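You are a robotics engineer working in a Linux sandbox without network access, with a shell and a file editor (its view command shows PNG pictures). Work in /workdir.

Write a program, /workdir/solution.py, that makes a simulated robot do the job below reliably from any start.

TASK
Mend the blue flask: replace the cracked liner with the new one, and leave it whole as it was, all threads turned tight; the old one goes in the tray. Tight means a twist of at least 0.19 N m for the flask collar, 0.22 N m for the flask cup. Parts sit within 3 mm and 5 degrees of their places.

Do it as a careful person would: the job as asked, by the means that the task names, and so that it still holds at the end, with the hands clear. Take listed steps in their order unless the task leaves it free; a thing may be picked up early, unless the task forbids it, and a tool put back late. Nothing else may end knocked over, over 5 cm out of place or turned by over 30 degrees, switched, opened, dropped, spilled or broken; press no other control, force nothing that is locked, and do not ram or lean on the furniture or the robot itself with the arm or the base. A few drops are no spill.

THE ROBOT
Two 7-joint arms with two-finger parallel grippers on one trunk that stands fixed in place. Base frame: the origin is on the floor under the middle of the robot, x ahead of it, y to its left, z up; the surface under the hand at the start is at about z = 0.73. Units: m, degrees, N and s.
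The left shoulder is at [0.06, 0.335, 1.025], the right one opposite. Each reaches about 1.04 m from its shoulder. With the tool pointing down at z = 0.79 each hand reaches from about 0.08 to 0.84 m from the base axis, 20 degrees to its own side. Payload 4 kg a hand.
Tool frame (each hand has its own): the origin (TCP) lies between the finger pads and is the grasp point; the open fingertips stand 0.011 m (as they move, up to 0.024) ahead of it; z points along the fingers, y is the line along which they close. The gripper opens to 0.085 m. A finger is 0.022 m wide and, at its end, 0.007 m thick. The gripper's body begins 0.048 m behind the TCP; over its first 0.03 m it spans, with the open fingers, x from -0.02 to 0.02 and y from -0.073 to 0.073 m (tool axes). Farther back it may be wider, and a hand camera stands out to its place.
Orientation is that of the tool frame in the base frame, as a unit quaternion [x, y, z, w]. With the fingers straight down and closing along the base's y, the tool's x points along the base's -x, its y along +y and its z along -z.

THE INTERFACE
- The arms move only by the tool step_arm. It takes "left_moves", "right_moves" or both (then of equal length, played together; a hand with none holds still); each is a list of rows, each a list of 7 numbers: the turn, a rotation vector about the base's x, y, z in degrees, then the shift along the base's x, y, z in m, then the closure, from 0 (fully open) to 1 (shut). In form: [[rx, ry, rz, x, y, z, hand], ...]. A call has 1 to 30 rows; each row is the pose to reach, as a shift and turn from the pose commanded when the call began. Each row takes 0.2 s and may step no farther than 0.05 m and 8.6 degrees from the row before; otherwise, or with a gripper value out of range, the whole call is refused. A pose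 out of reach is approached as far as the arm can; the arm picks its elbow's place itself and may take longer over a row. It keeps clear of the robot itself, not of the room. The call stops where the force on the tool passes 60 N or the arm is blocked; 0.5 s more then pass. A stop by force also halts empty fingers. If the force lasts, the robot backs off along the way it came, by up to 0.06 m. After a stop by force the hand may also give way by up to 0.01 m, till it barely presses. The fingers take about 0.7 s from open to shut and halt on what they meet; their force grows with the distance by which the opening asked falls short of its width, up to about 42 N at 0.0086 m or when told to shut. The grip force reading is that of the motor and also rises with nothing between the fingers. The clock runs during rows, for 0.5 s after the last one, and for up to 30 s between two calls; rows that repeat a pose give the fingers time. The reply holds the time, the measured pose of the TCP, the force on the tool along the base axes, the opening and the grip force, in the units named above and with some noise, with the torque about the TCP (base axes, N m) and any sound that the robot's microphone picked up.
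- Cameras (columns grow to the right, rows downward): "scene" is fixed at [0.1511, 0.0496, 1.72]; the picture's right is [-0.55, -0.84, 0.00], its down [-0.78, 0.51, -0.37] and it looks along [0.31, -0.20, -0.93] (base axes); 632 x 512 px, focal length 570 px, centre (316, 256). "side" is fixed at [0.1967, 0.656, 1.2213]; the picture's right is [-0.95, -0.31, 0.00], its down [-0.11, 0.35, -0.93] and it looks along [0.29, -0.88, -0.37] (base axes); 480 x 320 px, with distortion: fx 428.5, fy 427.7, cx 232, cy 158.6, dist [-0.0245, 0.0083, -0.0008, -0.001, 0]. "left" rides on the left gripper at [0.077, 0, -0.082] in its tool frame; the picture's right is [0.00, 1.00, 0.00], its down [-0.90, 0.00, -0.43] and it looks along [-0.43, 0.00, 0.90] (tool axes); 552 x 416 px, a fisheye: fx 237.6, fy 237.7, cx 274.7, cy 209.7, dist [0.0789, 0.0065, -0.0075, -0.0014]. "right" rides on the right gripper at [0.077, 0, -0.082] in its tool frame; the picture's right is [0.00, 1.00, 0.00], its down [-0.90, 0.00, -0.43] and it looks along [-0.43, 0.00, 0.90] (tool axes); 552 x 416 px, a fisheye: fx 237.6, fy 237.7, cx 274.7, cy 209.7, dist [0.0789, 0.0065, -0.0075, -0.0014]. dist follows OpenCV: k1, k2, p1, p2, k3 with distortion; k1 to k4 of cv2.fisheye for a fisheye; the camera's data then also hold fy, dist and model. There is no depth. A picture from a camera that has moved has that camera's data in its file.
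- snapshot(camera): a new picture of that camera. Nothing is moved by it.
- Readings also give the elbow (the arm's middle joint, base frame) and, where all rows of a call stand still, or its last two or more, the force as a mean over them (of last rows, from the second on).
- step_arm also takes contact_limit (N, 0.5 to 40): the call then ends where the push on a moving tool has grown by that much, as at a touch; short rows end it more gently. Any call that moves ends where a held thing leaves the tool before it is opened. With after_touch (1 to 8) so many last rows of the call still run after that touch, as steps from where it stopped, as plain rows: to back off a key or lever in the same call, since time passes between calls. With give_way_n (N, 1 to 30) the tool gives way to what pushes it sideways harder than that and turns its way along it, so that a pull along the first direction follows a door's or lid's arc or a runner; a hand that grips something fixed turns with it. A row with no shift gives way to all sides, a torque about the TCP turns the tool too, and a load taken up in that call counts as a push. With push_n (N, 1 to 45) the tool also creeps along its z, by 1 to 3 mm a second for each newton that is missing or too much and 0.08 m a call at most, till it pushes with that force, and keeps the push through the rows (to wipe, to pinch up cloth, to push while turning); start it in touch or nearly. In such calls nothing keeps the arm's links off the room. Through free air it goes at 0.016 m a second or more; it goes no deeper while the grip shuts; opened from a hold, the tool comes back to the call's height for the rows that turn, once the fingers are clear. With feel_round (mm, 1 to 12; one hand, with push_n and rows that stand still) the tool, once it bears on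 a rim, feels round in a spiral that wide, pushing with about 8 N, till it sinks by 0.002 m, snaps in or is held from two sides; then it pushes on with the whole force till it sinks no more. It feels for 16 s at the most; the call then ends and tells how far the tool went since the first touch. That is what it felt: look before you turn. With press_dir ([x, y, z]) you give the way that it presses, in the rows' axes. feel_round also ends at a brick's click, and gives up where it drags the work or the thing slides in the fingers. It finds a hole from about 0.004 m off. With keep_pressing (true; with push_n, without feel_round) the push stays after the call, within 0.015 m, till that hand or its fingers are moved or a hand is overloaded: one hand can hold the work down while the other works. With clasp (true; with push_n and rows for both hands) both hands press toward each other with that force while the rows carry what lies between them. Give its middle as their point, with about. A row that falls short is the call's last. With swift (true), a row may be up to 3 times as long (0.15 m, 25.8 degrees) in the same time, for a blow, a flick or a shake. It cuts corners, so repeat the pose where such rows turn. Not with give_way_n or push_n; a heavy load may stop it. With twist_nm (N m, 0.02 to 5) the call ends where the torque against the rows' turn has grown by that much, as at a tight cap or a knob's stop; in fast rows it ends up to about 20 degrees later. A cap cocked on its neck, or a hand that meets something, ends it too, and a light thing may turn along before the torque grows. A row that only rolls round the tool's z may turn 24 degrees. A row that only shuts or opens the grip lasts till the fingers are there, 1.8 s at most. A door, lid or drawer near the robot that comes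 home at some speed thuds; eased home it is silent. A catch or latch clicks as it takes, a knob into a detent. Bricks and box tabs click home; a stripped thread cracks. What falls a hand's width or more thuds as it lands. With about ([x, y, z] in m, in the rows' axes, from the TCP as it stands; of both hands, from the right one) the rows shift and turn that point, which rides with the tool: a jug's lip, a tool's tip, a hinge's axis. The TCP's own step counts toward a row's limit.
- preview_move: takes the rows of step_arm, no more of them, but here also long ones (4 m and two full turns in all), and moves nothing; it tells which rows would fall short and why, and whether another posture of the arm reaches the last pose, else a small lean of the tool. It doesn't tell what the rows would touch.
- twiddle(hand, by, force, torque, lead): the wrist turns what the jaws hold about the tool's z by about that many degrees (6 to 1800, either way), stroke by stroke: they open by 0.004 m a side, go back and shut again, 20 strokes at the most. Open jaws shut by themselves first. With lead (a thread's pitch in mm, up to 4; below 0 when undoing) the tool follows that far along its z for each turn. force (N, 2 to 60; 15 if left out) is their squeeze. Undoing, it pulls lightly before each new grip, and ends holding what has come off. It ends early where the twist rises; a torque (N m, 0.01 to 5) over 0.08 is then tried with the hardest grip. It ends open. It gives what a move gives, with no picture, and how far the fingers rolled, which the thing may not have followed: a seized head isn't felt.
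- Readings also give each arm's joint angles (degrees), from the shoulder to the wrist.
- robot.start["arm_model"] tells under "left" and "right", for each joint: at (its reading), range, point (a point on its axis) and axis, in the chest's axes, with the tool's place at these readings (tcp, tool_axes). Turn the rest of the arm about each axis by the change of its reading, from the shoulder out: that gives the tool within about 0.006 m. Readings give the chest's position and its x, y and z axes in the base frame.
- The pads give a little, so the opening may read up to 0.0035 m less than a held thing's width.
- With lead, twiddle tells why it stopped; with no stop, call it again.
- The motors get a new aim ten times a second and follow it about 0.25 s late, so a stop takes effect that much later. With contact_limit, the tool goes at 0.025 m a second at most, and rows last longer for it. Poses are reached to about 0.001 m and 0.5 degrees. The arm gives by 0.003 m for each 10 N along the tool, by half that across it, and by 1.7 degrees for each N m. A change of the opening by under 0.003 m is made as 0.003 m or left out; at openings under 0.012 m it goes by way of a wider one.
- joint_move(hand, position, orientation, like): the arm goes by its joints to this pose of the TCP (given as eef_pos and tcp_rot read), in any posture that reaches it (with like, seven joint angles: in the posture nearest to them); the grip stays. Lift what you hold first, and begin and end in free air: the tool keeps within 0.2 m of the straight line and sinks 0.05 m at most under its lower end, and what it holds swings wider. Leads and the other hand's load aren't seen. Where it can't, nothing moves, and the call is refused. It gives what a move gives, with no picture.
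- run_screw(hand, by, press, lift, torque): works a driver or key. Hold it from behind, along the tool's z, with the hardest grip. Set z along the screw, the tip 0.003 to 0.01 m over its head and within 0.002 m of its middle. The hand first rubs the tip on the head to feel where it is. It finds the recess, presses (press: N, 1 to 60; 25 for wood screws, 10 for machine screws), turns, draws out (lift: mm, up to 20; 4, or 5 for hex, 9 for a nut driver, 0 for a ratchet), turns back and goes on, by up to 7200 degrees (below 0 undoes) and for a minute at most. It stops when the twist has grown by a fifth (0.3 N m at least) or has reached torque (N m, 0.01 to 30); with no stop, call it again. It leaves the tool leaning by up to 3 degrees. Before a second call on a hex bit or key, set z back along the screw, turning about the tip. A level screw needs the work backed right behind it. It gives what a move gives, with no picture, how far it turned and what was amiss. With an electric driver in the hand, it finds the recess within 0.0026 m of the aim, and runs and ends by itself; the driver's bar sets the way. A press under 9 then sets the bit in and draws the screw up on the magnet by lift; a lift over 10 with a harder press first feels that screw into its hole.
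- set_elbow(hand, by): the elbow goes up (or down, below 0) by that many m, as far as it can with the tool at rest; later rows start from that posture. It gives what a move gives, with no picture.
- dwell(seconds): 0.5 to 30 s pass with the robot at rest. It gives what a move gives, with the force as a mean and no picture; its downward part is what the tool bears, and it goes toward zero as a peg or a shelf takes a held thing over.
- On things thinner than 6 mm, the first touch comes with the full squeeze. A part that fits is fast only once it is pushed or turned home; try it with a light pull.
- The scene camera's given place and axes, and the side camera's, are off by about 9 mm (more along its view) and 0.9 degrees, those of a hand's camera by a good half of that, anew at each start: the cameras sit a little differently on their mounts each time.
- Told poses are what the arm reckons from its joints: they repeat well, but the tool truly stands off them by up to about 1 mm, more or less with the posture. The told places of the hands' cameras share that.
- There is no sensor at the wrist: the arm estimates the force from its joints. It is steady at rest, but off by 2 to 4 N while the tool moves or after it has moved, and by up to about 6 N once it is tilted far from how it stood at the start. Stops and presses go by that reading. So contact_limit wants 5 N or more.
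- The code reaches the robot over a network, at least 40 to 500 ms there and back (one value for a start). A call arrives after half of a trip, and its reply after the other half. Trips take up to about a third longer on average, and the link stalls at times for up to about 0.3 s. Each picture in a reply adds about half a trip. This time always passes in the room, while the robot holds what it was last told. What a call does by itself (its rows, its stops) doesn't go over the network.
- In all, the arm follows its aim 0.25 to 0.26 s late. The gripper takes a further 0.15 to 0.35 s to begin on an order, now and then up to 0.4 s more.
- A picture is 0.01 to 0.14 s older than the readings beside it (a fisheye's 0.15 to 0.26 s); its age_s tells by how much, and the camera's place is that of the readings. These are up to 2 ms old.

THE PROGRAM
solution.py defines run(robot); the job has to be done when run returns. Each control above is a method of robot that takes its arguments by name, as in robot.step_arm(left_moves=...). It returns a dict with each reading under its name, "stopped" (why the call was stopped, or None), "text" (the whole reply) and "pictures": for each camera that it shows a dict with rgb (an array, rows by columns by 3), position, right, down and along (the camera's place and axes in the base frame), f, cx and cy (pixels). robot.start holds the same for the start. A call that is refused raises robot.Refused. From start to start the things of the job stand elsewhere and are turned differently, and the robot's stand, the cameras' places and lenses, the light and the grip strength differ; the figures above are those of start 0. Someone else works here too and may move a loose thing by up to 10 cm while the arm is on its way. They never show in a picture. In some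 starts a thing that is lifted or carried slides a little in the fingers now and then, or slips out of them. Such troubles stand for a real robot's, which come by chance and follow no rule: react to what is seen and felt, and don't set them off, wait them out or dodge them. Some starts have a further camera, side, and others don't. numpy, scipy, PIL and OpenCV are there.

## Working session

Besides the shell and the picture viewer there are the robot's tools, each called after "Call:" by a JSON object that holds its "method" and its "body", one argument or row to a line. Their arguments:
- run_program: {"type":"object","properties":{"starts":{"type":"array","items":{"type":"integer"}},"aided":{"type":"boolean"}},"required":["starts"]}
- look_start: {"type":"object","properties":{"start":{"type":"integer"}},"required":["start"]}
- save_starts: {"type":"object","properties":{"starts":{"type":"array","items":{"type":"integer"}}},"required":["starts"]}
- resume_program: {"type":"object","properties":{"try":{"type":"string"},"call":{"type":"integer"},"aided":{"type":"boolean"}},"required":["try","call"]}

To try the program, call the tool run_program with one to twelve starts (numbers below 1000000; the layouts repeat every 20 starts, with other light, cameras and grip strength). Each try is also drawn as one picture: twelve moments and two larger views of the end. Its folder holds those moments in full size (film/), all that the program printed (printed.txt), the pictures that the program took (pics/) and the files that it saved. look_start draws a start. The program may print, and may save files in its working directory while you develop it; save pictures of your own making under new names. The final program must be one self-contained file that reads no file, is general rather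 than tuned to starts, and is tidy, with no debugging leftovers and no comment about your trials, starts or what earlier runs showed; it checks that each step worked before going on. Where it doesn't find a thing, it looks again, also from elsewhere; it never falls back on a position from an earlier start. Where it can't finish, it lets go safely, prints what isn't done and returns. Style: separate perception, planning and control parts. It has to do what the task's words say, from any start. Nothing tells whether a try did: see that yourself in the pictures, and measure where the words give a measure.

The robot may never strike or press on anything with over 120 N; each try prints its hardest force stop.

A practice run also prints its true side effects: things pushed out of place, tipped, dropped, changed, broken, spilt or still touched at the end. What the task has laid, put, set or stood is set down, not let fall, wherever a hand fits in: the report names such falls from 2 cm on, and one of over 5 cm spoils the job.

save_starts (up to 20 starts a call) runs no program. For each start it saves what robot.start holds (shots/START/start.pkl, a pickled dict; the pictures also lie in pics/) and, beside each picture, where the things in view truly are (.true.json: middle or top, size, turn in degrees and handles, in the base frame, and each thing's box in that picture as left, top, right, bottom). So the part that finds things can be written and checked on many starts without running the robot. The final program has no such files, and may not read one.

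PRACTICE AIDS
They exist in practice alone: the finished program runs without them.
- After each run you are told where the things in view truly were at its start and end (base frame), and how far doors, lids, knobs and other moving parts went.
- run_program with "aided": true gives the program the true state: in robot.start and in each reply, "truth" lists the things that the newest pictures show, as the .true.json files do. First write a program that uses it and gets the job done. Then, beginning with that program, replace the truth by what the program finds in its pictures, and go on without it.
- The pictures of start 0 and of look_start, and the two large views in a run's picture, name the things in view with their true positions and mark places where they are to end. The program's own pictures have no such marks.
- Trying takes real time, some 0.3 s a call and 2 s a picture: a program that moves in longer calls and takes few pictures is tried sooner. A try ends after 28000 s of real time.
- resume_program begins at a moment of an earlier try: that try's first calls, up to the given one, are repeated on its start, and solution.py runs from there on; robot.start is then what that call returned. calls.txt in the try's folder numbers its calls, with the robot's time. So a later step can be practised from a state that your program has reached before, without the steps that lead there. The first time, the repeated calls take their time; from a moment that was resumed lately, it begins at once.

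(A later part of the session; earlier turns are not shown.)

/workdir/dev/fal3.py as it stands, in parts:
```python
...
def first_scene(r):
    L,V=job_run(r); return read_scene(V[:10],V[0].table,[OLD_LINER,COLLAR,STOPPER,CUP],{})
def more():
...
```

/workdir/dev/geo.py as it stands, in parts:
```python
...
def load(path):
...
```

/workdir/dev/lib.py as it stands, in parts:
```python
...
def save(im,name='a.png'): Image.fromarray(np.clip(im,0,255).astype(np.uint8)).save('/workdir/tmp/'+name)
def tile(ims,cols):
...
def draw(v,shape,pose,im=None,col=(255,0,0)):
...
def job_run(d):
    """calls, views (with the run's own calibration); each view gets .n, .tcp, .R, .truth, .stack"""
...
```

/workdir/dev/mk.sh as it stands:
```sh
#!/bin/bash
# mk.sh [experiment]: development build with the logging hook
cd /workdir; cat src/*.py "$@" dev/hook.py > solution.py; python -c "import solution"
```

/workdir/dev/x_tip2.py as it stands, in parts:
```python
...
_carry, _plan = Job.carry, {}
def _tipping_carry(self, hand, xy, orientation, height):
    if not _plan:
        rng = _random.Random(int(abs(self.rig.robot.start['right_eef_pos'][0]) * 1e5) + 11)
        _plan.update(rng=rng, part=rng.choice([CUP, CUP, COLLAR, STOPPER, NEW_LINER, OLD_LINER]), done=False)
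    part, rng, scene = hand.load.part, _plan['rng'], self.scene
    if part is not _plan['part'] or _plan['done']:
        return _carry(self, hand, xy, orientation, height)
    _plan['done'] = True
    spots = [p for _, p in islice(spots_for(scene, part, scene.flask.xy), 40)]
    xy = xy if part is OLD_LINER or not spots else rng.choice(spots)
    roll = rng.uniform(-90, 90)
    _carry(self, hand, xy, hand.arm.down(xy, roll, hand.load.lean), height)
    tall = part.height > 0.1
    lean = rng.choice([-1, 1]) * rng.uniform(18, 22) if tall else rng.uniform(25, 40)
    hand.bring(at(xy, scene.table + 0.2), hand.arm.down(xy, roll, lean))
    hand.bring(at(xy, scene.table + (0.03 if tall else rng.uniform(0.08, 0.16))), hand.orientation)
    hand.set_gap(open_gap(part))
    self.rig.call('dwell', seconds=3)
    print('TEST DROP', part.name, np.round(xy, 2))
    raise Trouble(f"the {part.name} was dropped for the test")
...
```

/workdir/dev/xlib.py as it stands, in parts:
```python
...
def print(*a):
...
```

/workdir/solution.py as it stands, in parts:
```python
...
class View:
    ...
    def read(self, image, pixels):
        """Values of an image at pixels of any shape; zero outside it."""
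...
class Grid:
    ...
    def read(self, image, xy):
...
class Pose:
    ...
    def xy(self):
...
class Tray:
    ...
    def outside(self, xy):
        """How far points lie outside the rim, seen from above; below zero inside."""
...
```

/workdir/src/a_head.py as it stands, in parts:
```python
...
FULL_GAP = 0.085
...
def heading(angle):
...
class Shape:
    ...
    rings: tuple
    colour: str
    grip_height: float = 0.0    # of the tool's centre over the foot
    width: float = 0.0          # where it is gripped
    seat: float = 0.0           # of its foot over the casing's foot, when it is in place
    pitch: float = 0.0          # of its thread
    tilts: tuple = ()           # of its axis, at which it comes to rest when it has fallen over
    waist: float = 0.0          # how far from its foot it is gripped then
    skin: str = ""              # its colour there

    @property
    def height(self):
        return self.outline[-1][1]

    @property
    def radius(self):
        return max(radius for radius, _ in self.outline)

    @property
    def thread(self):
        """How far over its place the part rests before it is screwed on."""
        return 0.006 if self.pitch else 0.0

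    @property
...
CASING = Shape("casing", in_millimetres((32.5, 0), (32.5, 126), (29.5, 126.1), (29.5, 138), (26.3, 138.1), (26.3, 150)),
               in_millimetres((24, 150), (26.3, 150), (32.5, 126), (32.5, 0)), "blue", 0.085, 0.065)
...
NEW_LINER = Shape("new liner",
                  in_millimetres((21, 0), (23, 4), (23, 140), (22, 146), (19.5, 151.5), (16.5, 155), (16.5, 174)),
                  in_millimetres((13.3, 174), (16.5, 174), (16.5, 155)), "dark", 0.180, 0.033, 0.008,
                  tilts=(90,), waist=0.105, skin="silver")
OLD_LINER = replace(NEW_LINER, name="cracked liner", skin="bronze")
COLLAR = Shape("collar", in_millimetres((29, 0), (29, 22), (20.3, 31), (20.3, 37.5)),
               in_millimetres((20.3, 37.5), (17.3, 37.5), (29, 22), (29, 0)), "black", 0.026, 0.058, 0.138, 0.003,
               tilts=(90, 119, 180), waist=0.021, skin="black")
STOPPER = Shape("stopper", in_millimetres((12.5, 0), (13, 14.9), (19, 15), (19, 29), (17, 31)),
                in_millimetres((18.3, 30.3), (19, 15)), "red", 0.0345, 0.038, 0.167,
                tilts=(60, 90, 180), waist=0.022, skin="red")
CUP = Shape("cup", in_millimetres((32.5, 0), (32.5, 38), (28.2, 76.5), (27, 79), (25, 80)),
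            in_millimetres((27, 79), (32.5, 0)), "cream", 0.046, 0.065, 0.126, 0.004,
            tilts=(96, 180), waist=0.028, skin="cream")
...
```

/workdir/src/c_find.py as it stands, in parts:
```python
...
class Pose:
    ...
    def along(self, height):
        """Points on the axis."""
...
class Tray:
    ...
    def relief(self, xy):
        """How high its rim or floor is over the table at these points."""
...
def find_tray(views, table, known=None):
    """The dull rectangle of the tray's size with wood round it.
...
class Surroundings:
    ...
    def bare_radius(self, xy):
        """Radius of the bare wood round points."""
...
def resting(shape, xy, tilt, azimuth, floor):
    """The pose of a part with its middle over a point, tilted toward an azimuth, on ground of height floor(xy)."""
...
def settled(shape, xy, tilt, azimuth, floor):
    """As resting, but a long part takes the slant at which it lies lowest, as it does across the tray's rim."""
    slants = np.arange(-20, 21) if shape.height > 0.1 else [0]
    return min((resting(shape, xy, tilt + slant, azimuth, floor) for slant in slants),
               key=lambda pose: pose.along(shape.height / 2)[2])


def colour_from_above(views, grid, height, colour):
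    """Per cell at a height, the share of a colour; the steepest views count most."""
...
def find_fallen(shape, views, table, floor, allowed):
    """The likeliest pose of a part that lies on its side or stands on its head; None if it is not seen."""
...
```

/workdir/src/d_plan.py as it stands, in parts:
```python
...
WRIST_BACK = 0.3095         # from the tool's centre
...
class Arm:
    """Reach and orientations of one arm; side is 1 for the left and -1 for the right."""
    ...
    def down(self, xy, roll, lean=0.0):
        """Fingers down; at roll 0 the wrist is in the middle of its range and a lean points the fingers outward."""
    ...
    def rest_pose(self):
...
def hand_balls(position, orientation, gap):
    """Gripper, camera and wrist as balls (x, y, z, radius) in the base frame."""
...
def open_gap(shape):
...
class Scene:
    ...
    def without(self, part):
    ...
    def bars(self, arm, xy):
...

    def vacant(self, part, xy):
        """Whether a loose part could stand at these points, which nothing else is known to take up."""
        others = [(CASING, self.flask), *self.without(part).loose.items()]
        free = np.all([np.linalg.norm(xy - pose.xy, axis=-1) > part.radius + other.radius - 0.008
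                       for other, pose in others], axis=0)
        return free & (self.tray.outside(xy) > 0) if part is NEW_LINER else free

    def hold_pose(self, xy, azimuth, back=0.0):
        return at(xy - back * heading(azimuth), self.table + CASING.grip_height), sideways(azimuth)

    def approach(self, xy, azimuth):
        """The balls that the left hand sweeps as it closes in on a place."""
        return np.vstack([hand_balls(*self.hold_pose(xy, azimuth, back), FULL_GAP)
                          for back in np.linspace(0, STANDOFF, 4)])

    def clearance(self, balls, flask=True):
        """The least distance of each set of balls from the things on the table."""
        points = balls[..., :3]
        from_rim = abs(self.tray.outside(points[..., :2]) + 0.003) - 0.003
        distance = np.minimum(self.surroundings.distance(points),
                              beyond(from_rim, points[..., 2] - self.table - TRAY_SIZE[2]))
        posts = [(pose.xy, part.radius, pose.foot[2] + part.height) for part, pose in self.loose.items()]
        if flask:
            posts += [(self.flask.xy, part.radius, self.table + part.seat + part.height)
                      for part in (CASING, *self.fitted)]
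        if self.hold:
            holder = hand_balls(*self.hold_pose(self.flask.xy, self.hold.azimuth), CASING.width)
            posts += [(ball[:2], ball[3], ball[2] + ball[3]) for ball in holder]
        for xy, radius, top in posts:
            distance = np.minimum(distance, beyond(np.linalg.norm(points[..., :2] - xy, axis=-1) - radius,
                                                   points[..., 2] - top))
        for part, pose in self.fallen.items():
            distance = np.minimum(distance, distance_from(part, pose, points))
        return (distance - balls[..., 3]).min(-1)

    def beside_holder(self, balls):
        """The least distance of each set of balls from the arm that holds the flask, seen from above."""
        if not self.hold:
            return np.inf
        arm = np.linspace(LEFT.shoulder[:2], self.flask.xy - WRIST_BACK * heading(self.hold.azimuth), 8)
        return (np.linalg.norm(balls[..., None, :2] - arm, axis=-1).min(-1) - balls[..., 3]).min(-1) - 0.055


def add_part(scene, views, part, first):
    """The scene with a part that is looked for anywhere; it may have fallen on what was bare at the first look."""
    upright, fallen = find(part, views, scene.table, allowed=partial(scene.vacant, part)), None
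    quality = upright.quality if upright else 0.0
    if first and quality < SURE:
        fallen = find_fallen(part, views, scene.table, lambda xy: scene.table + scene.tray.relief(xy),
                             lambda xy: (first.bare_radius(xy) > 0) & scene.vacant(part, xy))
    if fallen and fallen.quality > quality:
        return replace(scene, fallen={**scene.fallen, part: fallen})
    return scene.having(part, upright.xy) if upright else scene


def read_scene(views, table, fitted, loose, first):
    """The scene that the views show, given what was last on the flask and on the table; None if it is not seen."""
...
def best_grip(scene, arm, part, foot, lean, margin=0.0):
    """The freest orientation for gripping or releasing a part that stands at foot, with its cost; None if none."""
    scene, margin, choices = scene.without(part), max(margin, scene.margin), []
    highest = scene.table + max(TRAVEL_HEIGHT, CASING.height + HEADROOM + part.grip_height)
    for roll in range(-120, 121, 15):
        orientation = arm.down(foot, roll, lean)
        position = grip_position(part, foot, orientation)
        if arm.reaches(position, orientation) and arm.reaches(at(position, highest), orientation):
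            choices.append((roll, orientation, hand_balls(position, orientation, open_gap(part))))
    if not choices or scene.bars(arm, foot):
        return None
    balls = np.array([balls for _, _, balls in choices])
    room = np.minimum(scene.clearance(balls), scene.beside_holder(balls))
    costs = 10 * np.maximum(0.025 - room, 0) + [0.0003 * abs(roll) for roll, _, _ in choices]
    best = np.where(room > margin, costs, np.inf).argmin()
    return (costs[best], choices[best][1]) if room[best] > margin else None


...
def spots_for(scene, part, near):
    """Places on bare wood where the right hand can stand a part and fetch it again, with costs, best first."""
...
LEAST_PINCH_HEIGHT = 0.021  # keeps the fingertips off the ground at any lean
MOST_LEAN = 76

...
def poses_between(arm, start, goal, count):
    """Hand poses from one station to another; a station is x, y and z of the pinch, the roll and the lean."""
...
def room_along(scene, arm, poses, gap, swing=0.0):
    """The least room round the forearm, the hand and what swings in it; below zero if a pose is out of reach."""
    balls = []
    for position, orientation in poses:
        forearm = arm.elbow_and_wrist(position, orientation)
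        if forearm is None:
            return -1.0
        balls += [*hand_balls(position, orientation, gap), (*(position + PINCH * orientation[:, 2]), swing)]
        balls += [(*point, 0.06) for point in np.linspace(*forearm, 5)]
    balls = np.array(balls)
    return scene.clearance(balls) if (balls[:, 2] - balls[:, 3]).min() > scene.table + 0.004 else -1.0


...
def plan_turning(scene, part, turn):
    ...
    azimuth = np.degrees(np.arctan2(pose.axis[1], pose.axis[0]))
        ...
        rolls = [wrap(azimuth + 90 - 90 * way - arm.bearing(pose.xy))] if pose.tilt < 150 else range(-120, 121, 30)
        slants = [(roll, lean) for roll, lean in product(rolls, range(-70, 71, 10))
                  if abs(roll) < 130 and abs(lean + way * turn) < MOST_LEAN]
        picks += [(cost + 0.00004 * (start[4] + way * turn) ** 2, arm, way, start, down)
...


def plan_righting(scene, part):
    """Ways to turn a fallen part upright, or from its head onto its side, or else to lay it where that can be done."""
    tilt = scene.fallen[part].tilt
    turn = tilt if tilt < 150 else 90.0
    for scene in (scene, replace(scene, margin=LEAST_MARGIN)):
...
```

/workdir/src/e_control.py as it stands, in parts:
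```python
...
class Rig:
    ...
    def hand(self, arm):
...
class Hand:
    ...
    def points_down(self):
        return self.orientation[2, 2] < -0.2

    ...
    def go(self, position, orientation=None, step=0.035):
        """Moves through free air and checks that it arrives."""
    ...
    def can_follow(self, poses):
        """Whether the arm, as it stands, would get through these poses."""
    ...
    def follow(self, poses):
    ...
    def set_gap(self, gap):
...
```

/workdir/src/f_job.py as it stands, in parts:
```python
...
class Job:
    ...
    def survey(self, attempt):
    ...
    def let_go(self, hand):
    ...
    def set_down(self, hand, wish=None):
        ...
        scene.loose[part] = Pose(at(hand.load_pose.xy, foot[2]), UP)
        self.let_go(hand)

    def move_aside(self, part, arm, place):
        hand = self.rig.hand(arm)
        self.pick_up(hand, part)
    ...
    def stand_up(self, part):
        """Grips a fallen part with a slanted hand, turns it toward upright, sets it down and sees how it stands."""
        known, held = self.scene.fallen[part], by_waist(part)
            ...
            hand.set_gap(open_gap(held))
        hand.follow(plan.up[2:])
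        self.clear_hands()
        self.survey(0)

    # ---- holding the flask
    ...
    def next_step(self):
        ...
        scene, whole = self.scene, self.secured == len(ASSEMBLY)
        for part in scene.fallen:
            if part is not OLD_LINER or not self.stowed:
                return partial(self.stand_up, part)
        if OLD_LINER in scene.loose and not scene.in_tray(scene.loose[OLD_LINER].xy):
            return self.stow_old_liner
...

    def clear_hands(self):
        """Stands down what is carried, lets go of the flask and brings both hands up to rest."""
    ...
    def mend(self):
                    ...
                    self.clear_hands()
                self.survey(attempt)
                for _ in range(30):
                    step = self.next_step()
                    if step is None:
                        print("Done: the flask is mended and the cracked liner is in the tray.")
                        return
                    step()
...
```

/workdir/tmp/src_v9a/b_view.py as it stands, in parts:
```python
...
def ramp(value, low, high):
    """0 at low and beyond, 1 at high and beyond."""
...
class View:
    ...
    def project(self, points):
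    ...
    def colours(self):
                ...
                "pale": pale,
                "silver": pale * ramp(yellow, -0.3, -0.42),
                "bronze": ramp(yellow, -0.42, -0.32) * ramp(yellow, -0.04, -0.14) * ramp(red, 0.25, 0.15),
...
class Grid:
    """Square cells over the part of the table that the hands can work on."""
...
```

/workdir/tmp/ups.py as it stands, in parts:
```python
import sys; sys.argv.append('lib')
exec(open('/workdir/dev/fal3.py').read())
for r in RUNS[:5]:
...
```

```bash
cd /workdir; python - <<'EOF'
def sub(path, old, new, count=1):
    s=open(path).read()
    assert s.count(old)==count, (path, old, s.count(old))
    open(path,'w').write(s.replace(old,new))
P='src/d_plan.py'
s=open(P).read()
a=s.index('    def beside_holder('); b=s.index('def add_part(')
s=s[:a]+'''    def beside_other(self, arm, balls):
        """The least distance of each set of balls from the other arm, at rest or on the flask, seen from above."""
        other = Arm(-arm.side)
        position, orientation = self.hold_pose(self.flask.xy, self.hold.azimuth) if self.hold else other.rest_pose()
        links = np.linspace((*other.shoulder, 0.055), (*(position - WRIST_BACK * orientation[:, 2]), 0.055), 8)
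        others = links if self.hold else np.vstack([links, hand_balls(position, orientation, FULL_GAP)])
        distance = np.linalg.norm(balls[..., None, :2] - others[:, :2], axis=-1) - others[:, 3]
        return (distance.min(-1) - balls[..., 3]).min(-1)

    def under_holder(self, part, xy):
        """Whether a part at this place would catch on the hand that holds the flask, as it is lifted."""
        return any(np.linalg.norm(ball[:2] - xy[:2]) < ball[3] + part.radius + 0.004 for ball in self.holder)


'''+s[b:]
open(P,'w').write(s)
sub(P,'''        if self.hold:
            holder = hand_balls(*self.hold_pose(self.flask.xy, self.hold.azimuth), CASING.width)
            posts += [(ball[:2], ball[3], ball[2] + ball[3]) for ball in holder]
''','''        posts += [(ball[:2], ball[3], ball[2] + ball[3]) for ball in self.holder]
''')
sub(P,'''    def approach(self, xy, azimuth):''','''    @property
    def holder(self):
        """The balls of the left hand, if it holds the flask."""
        return hand_balls(*self.hold_pose(self.flask.xy, self.hold.azimuth), CASING.width) if self.hold else []

    def approach(self, xy, azimuth):''')
sub(P,'''    if not choices or scene.bars(arm, foot):
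        return None''','''    if not choices or scene.bars(arm, foot) or scene.under_holder(part, foot):
        return None''')
sub(P,'scene.beside_holder(balls))','scene.beside_other(arm, balls))')
sub(P,'''    def vacant(self, part, xy):
        """Whether a loose part could stand at these points, which nothing else is known to take up."""
        others = [(CASING, self.flask), *self.without(part).loose.items()]
        free = np.all([np.linalg.norm(xy - pose.xy, axis=-1) > part.radius + other.radius - 0.008
                       for other, pose in others], axis=0)
        return free & (self.tray.outside(xy) > 0) if part is NEW_LINER else free
''','''    def vacant(self, part, xy):
        """Whether a part could be at these points, which nothing else is known to take up."""
        others = [(CASING, self.flask), *self.without(part).loose.items()]
        return np.all([np.linalg.norm(xy - pose.xy, axis=-1) > part.radius + other.radius - 0.008
                       for other, pose in others], axis=0)

    def may_stand(self, part, xy):
        """As vacant, but a liner that stands in the tray is not taken for the new one."""
        return self.vacant(part, xy) & ((self.tray.outside(xy) > 0) | (part is not NEW_LINER))
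''')
sub(P,'allowed=partial(scene.vacant, part))','allowed=partial(scene.may_stand, part))')
sub('src/f_job.py','partial(scene.vacant, part))','partial(scene.may_stand, part))',2)
sub(P,'''    return scene.clearance(balls) if (balls[:, 2] - balls[:, 3]).min() > scene.table + 0.004 else -1.0''',
'''    if (balls[:, 2] - balls[:, 3]).min() < scene.table + 0.003:
        return -1.0
    return min(scene.clearance(balls), scene.beside_other(arm, balls) - 0.015)''')
sub(P,'MOST_LEAN = 76','MOST_LEAN = 80')
sub(P,'product(rolls, range(-70, 71, 10))\n                  if abs(roll) < 130 and abs(lean + way * turn) < MOST_LEAN]','product(rolls, range(-MOST_LEAN, MOST_LEAN + 1, 10))\n                  if abs(roll) < 130 and abs(lean + way * turn) <= MOST_LEAN]')
sub(P,'turn = tilt if tilt < 150 else 90.0','turn = tilt if tilt < 150 else part.first_turn')
sub(P,'''"""Ways to turn a fallen part upright, or from its head onto its side, or else to lay it where that can be done."""''','''"""Ways to turn a fallen part upright, or off its head, or else to lay it where that can be done."""''')
A='src/a_head.py'
sub(A,'''    skin: str = ""              # its colour there
''','''    skin: str = ""              # its colour there
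    first_turn: float = 90.0    # when it stands on its head; a top-heavy part must get past its balance at once
''')
sub(A,'tilts=(90, 119, 180), waist=0.021, skin="black")','tilts=(180,), waist=0.011, skin="black", first_turn=135.0)')
sub('src/e_control.py','self.orientation[2, 2] < -0.2','self.orientation[2, 2] < -0.11')
J='src/f_job.py'
sub(J,'''        hand.follow(plan.up[2:])
        self.clear_hands()
        self.survey(0)
''','''        hand.follow(plan.up[2:])
''')
sub(J,'turns it toward upright, sets it down and sees how it stands.','turns it toward upright and sets it down.')
sub(J,'''        for part in scene.fallen:
            if part is not OLD_LINER or not self.stowed:
                return partial(self.stand_up, part)
''','')
sub(J,'''                self.survey(attempt)
                for _ in range(30):''','''                self.survey(attempt)
                fallen = [part for part in self.scene.fallen if part is not OLD_LINER or not self.stowed]
                if fallen:
                    self.stand_up(fallen[0])
                    continue
                for _ in range(30):''')
sub(J,'''                self.let_go(hand)
                hand.go(*hand.arm.rest_pose())
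                hand.set_gap(FULL_GAP)
''','''                if np.linalg.norm(hand.position - hand.arm.rest_pose()[0]) > 0.04:
                    self.let_go(hand)
                    hand.go(*hand.arm.rest_pose())
                hand.set_gap(FULL_GAP)
''')
EOF
python dev/final.py; cp tmp/final_v4.py solution.py; timeout 300 python dev/fal6.py 2>&1 | grep fallen | cut -c1-200; timeout 500 python dev/fal7.py | tail -1
```

```text
2117 lines
   fallen new liner [0.46 0.23 0.75] tilt 90 az 85 [(1, -70, 40, '->', 59, 50, [0.38, 0.12], 0.14, 'tilt', 0)] 1 0.2s
   fallen collar [ 0.39 -0.17  0.75] tilt 180 az 0 [] 0 61.9s
   fallen cup [ 0.49 -0.17  0.76] tilt 96 az -60 [(-1, -86, 0, '->', -30, 0, [0.34, 0.06], 0.17, 'tilt', 96)] 1 0.8s
   fallen stopper [ 0.56 -0.17  0.75] tilt 60 az -10 [(-1, -29, 0, '->', 30, 60, [0.54, -0.18], 0.06, 'tilt', 0)] 1 0.2s
   fallen new liner [0.2  0.01 0.75] tilt 90 az -115 [(1, -61, 30, '->', -61, 60, [0.26, -0.04], 0.14, 'tilt', 0)] 1 0.2s
   fallen collar [0.55 0.04 0.75] tilt 180 az 0 [] 0 45.5s
   fallen stopper [ 0.39 -0.09  0.74] tilt 180 az 0 [(-1, 30, 30, '->', -61, 60, [0.39, -0.05], 0.06, 'tilt', 90)] 1 0.5s
   fallen cup [ 0.49 -0.03  0.76] tilt 96 az -40 [(1, 1, 0, '->', -30, 0, [0.29, 0.18], 0.29, 'tilt', 96)] 1 1.4s
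   fallen cracked liner [ 0.34 -0.18  0.78] tilt 77 az 175 [(-1, -27, 0, '->', -119, 77, [0.34, -0.06], 0.22, 'tilt', 0)] 1 0.2s
   fallen stopper [0.26 0.07 0.75] tilt 180 az 0 [(-1, -30, 40, '->', 119, 50, [0.24, 0.06], 0.06, 'tilt', 90)] 1 0.4s
   fallen cup [ 0.26 -0.09  0.76] tilt 96 az -160 [(1, 80, 0, '->', 30, 0, [0.29, -0.04], 0.17, 'tilt', 96)] 1 0.7s
   fallen collar [0.46 0.15 0.75] tilt 180 az 0 [] 0 63.5s
   fallen stopper [0.31 0.01 0.75] tilt 60 az 40 [(1, -86, 20, '->', -89, 20, [0.25, -0.01], 0.06, 'tilt', 60)] 1 0.9s
   fallen cup [ 0.2  -0.07  0.76] tilt 96 az 130 [(-1, 74, 50, '->', 61, 46, [0.3, -0.06], 0.09, 'tilt', 0)] 1 0.3s
Still running in the background as job /tmp/bash_jobs.1000/6744abd08056 (pid 14530).
```

```bash
cd /workdir; kill -- -$(cat /tmp/bash_jobs.1000/6744abd08056/pid) 2>/dev/null; sed -i 's/first_turn=135.0/first_turn=128.0/' src/a_head.py; sed -i 's/MOST_LEAN = 80/MOST_LEAN = 72/; s/MOST_LEAN + 1, 10)/MOST_LEAN + 1, 8)/' src/d_plan.py; sed -i 's/\[2, 2\] < -0.11/[2, 2] < -0.2/' src/e_control.py; timeout 400 python dev/fal6.py 2>&1 | grep fallen | cut -c1-200
```

```text
   fallen new liner [0.46 0.23 0.75] tilt 90 az 85 [(1, -70, 48, '->', 0, 42, [0.38, 0.12], 0.13, 'tilt', 0)] 1 0.2s
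   fallen collar [ 0.39 -0.17  0.75] tilt 180 az 0 [(-1, -61, 72, '->', 89, 56, [0.37, -0.15], 0.26, 'tilt', 52)] 1 0.4s
   fallen cup [ 0.49 -0.17  0.76] tilt 96 az -60 [(-1, -86, 0, '->', -30, 0, [0.34, 0.06], 0.17, 'tilt', 96)] 1 0.6s
   fallen stopper [ 0.56 -0.17  0.75] tilt 60 az -10 [(-1, -29, 0, '->', 30, 60, [0.54, -0.18], 0.06, 'tilt', 0)] 1 0.2s
   fallen new liner [0.2  0.01 0.75] tilt 90 az -115 [(1, -61, 32, '->', -61, 58, [0.26, -0.04], 0.14, 'tilt', 0)] 1 0.2s
   fallen collar [0.55 0.04 0.75] tilt 180 az 0 [(1, 30, 0, '->', -30, 0, [0.28, 0.16], 0.27, 'tilt', 180)] 1 7.4s
   fallen stopper [ 0.39 -0.09  0.74] tilt 180 az 0 [(-1, 30, 32, '->', -61, 58, [0.39, -0.05], 0.06, 'tilt', 90)] 1 0.4s
   fallen cup [ 0.49 -0.03  0.76] tilt 96 az -40 [(1, 1, 0, '->', -30, 0, [0.29, 0.18], 0.29, 'tilt', 96)] 1 0.9s
   fallen cracked liner [ 0.34 -0.18  0.78] tilt 77 az 175 [(-1, -27, 8, '->', -89, 69, [0.34, -0.06], 0.22, 'tilt', 0)] 1 0.2s
   fallen stopper [0.26 0.07 0.75] tilt 180 az 0 [(1, 0, 32, '->', 61, 58, [0.24, 0.06], 0.26, 'tilt', 90)] 1 0.5s
   fallen cup [ 0.26 -0.09  0.76] tilt 96 az -160 [(1, 80, 8, '->', 30, 8, [0.29, -0.04], 0.17, 'tilt', 96)] 1 0.7s
   fallen collar [0.46 0.15 0.75] tilt 180 az 0 [(1, 59, 56, '->', -61, 72, [0.52, 0.05], 0.06, 'tilt', 52)] 1 0.3s
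   fallen stopper [0.31 0.01 0.75] tilt 60 az 40 [(1, -86, 16, '->', -90, 16, [0.25, -0.01], 0.06, 'tilt', 60)] 1 0.7s
   fallen cup [ 0.2  -0.07  0.76] tilt 96 az 130 [(-1, 74, 48, '->', 61, 48, [0.3, -0.06], 0.09, 'tilt', 0)] 1 0.2s
```

```bash
cd /workdir; cat > dev/fal8.py <<'EOF'
# fal8.py run part x y z: the tours after the first trouble, searched for a fallen part
exec(open('/workdir/dev/lib.py').read())
r,p=sys.argv[1],PARTS_[sys.argv[2]]; c=np.array([float(v) for v in sys.argv[3:6]])
L,V=job_run(r); V=[v for v in V if 'tour' in v.stack][:20]; del L
_s=say; say=lambda *a:None
S0=read_scene(V[:10],V[0].table,[OLD_LINER,COLLAR,STOPPER,CUP],{},None); V=V[10:20]
S0.tray=find_tray(V,S0.table); say=_s
f=find_fallen(p,V,S0.table,lambda xy:S0.table+S0.tray.relief(xy),lambda xy:S0.surroundings.bare_radius(xy)>0)
ims=[]
for v in V:
    u=v.project(c).round().astype(int); h=70
    im=draw(v,p,f) if f else v.picture['rgb']
    im=np.pad(im,((200,200),(200,200),(0,0)))
    ims.append(cv2.resize(im[u[1]+200-h:u[1]+200+h,u[0]+200-h:u[0]+200+h],(240,240),interpolation=cv2.INTER_CUBIC))
g=Grid(0.002); m=colour_from_above(V,g,S0.table+0.023,p.skin)[::-1,::-1]
save(np.vstack([tile(ims,5),np.pad(np.dstack([m*255]*3),((0,0),(0,1200-m.shape[1]),(0,0)))]),'c.png')
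EOF
timeout 300 python dev/fal8.py 047_start4101 "new liner" 0.396 -0.023 0.769 | cut -c1-300; cp tmp/c.png tmp/c1.png;  timeout 300 python dev/fal8.py 047_start4102 "cracked liner" 0.396 -0.17 0.774 | cut -c1-300
```

```text
fallen new liner 8 [(np.float64(0.2), np.float64(0.26), [0.733, 0.466, 0.753], 90, 175), (np.float64(0.19), np.float64(0.25), [0.735, 0.466, 0.753], 90, -5), (np.float64(0.17), np.float64(0.22), [0.732, 0.464, 0.753], 90, 180)]
fallen cracked liner 1 [(np.float64(0.18), np.float64(0.21), [0.398, -0.176, 0.784], 90, 100)]
```

View /workdir/tmp/c1.png

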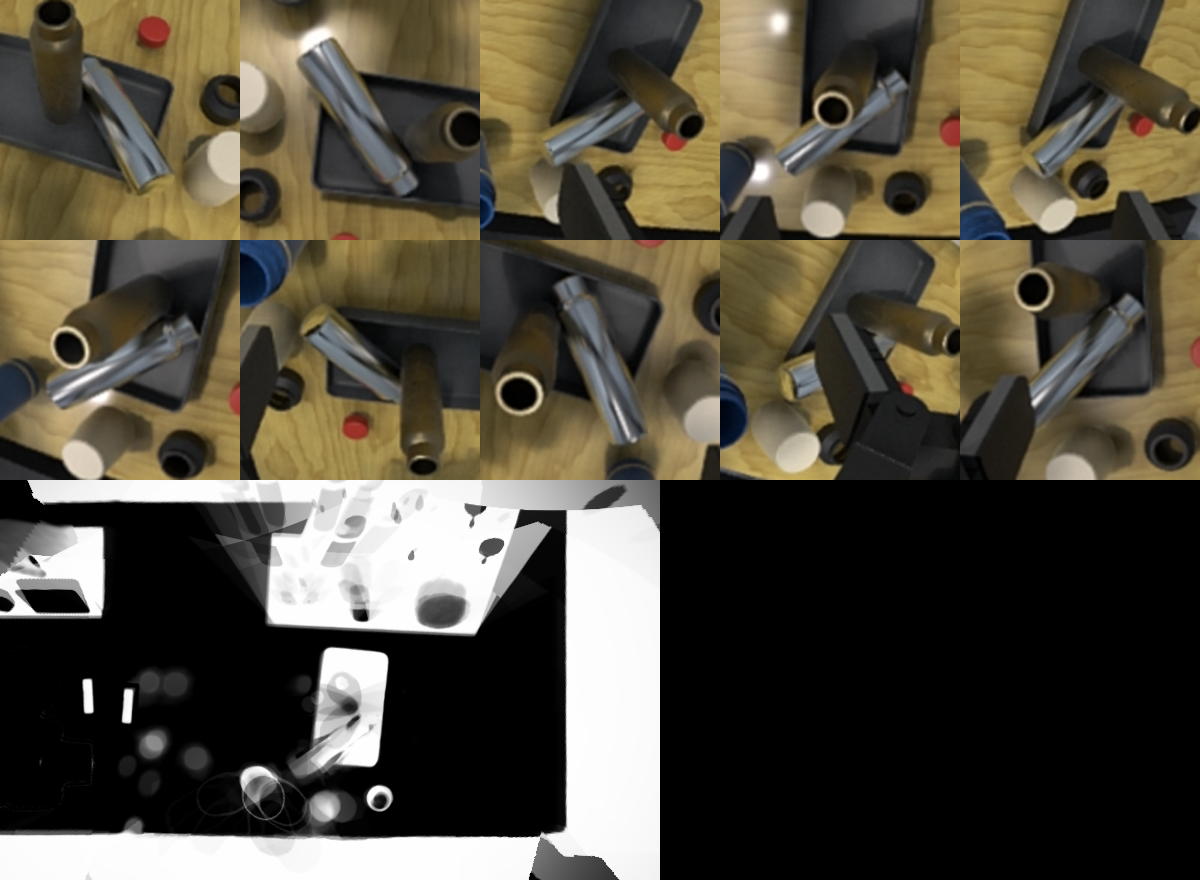

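View /workdir/tmp/c.png

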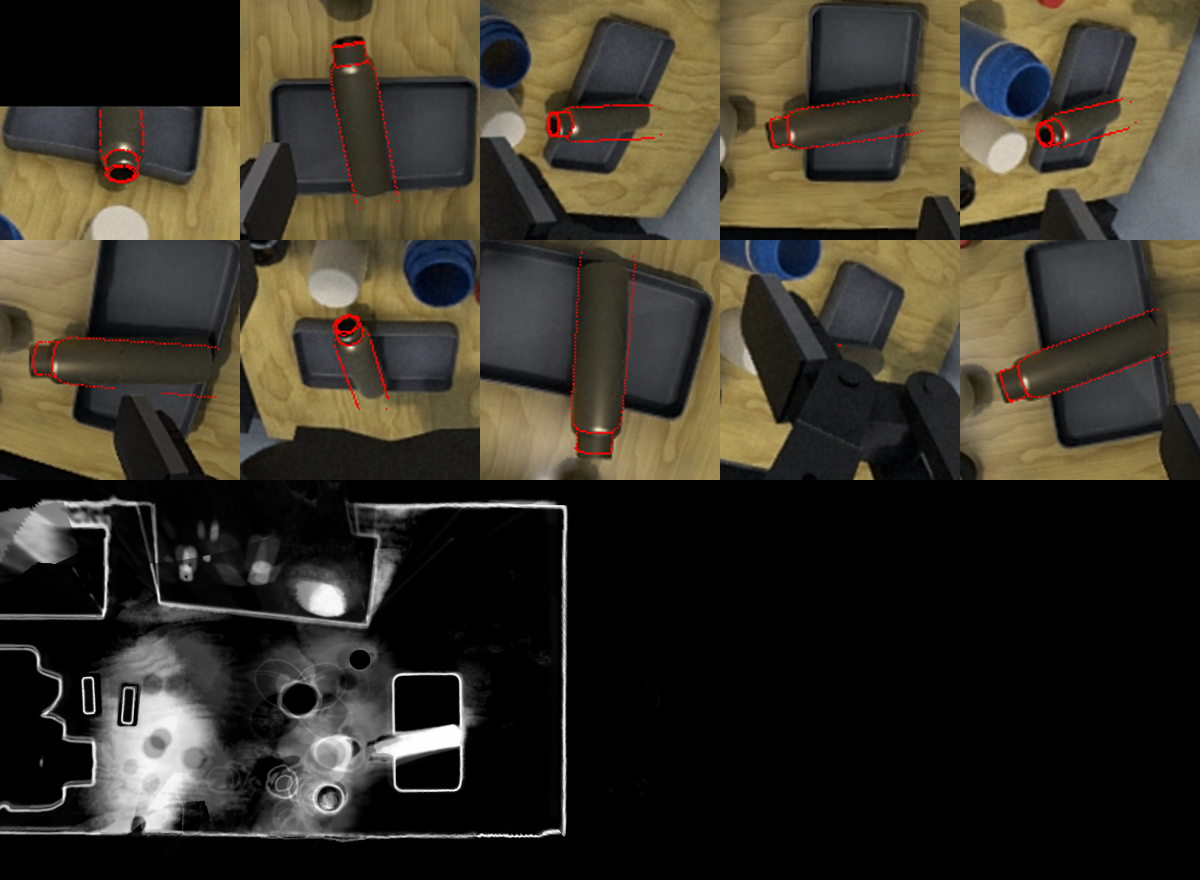

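```bash
cd /workdir; python - <<'EOF'
def sub(path, old, new, count=1):
    s=open(path).read()
    assert s.count(old)==count, (path, old, s.count(old))
    open(path,'w').write(s.replace(old,new))
sub('src/b_view.py','"silver": pale * ramp(yellow, -0.3, -0.42),','"silver": pale * ramp(yellow, -0.3, -0.42) * ramp(shade, -0.6, -0.2),')
sub('src/c_find.py','''    """As resting, but a long part takes the slant at which it lies lowest, as it does across the tray's rim."""
    slants = np.arange(-20, 21) if shape.height > 0.1 else [0]
    return min((resting(shape, xy, tilt + slant, azimuth, floor) for slant in slants),
               key=lambda pose: pose.along(shape.height / 2)[2])
''','''    """As resting, but a long part takes the place and slant at which it lies lowest, as across the tray's rim."""
    ways = product((0.0, -0.01, 0.01), range(-20, 21)) if shape.height > 0.1 else [(0.0, 0)]
    poses = [(resting(shape, xy + slide * heading(azimuth), tilt + slant, azimuth, floor), slide)
             for slide, slant in ways]
    return min(poses, key=lambda entry: entry[0].along(shape.height / 2)[2] + 0.4 * abs(entry[1]))[0]
''')
sub('src/d_plan.py','(first.bare_radius(xy) > 0) &','(first.bare_radius(xy) > 0.012) &')
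for f in('dev/fal8.py','dev/fal3.py'): sub(f,'bare_radius(xy)>0)','bare_radius(xy)>0.012)'); sub(f,'CUP],{})','CUP],{},None)') if f.endswith('3.py') else None
EOF
timeout 100 python dev/fal8.py 047_start4101 "new liner" 0.396 -0.023 0.769 | sed 's/np.float64//g' | cut -c1-300; cp tmp/c.png tmp/c1.png;  timeout 100 python dev/fal8.py 047_start4102 "cracked liner" 0.396 -0.17 0.774 | sed 's/np.float64//g' | cut -c1-300; timeout 370 python dev/fal3.py
```

```text
fallen new liner 6 [((0.21), (0.29), [0.398, -0.023, 0.77], 103, -55), ((0.17), (0.24), [0.4, -0.02, 0.773], 79, 130), ((0.16), (0.23), [0.4, -0.022, 0.771], 103, -50)]
fallen cracked liner 1 [((0.26), (0.32), [0.397, -0.169, 0.775], 77, 100)]
045_start4000 new liner 89 q0.28 t90 [-1  0  2] upright 0.06 3.2s
045_start4000 collar 180 q0.44 t180 [0 0 2] upright 0.21 0.8s
045_start4000 cup 97 q0.56 t96 [0 0 0] upright 0.15 5.7s
045_start4001 stopper 60 q0.35 t60 [-1  2  3] upright 0.26 5.7s
045_start4010 collar 180 q0.44 t180 [ 1 -1  2] upright 0.21 1.0s
045_start4010 stopper 60 q0.30 t60 [ 2 -1  3] upright 0.21 5.5s
045_start4010 cup 97 q0.60 t96 [1 1 1] upright 0.08 5.6s
045_start4015 new liner 91 q0.32 t90 [-1  0  1] upright 0.03 2.6s
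045_start4019 cracked liner 77 q0.32 t77 [0 0 1] upright 0.03 7.2s
045_start4019 collar 180 q0.41 t180 [-1  0  1] upright 0.14 0.9s
045_start4019 stopper 60 q0.35 t60 [-1  0  2] upright 0.29 5.4s
045_start4019 cup 97 q0.37 t96 [ 0 -1 -1] upright 0.15 6.9s
045_start4007 cracked liner 77 q0.30 t78 [0 0 3] upright 0.11 6.0s
045_start4007 cup 97 q0.44 t96 [-1  0  0] upright 0.13 6.1s
045_start4005 cup 97 q0.42 t96 [ 2  4 -2] upright 0.11 7.2s
045_start4005 stopper 180 q0.40 t180 [-1  1  0] upright 0.01 6.5s
```

```bash
cd /workdir; python - <<'EOF'
s=open('dev/x_tip2.py').read()
s=s.replace("rng.choice([CUP, CUP, COLLAR, STOPPER, NEW_LINER, OLD_LINER])","rng.choice([CUP, COLLAR, COLLAR, STOPPER, NEW_LINER, OLD_LINER])")
a=s.index("    spots = ["); b=s.index("    hand.set_gap(open_gap(part))")
s=s[:a]+'''    spots = [p for _, p in islice(spots_for(scene, part, scene.flask.xy), 60)]
    tall = part.height > 0.1
    for _ in range(200):
        spot = xy if part is OLD_LINER or not spots else rng.choice(spots)
        roll, lean = rng.uniform(-110, 110), rng.choice([-1, 1]) * rng.uniform(18, 22) if tall else 68
        z = 0.03 + part.grip_height if tall else 0.065
        poses = poses_between(hand.arm, (*spot, scene.table + 0.25 + tall * 0.1, roll, 0), (*spot, scene.table + z, roll, lean), 5)
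        if room_along(scene, hand.arm, poses, part.width) > -0.01 and hand.can_follow(poses): break
    else:
        return _carry(self, hand, xy, orientation, height)
    xy = spot
    _carry(self, hand, xy, hand.arm.down(xy, roll, hand.load.lean), height)
    hand.follow(poses)
'''+s[b:]
s=s.replace("    print('TEST DROP'","    hand.follow(poses[::-1])\n    print('TEST DROP'")
open('dev/x_tip2.py','w').write(s)
EOF
dev/mk.sh dev/x_tip2.py
```

```text
(no output)
```

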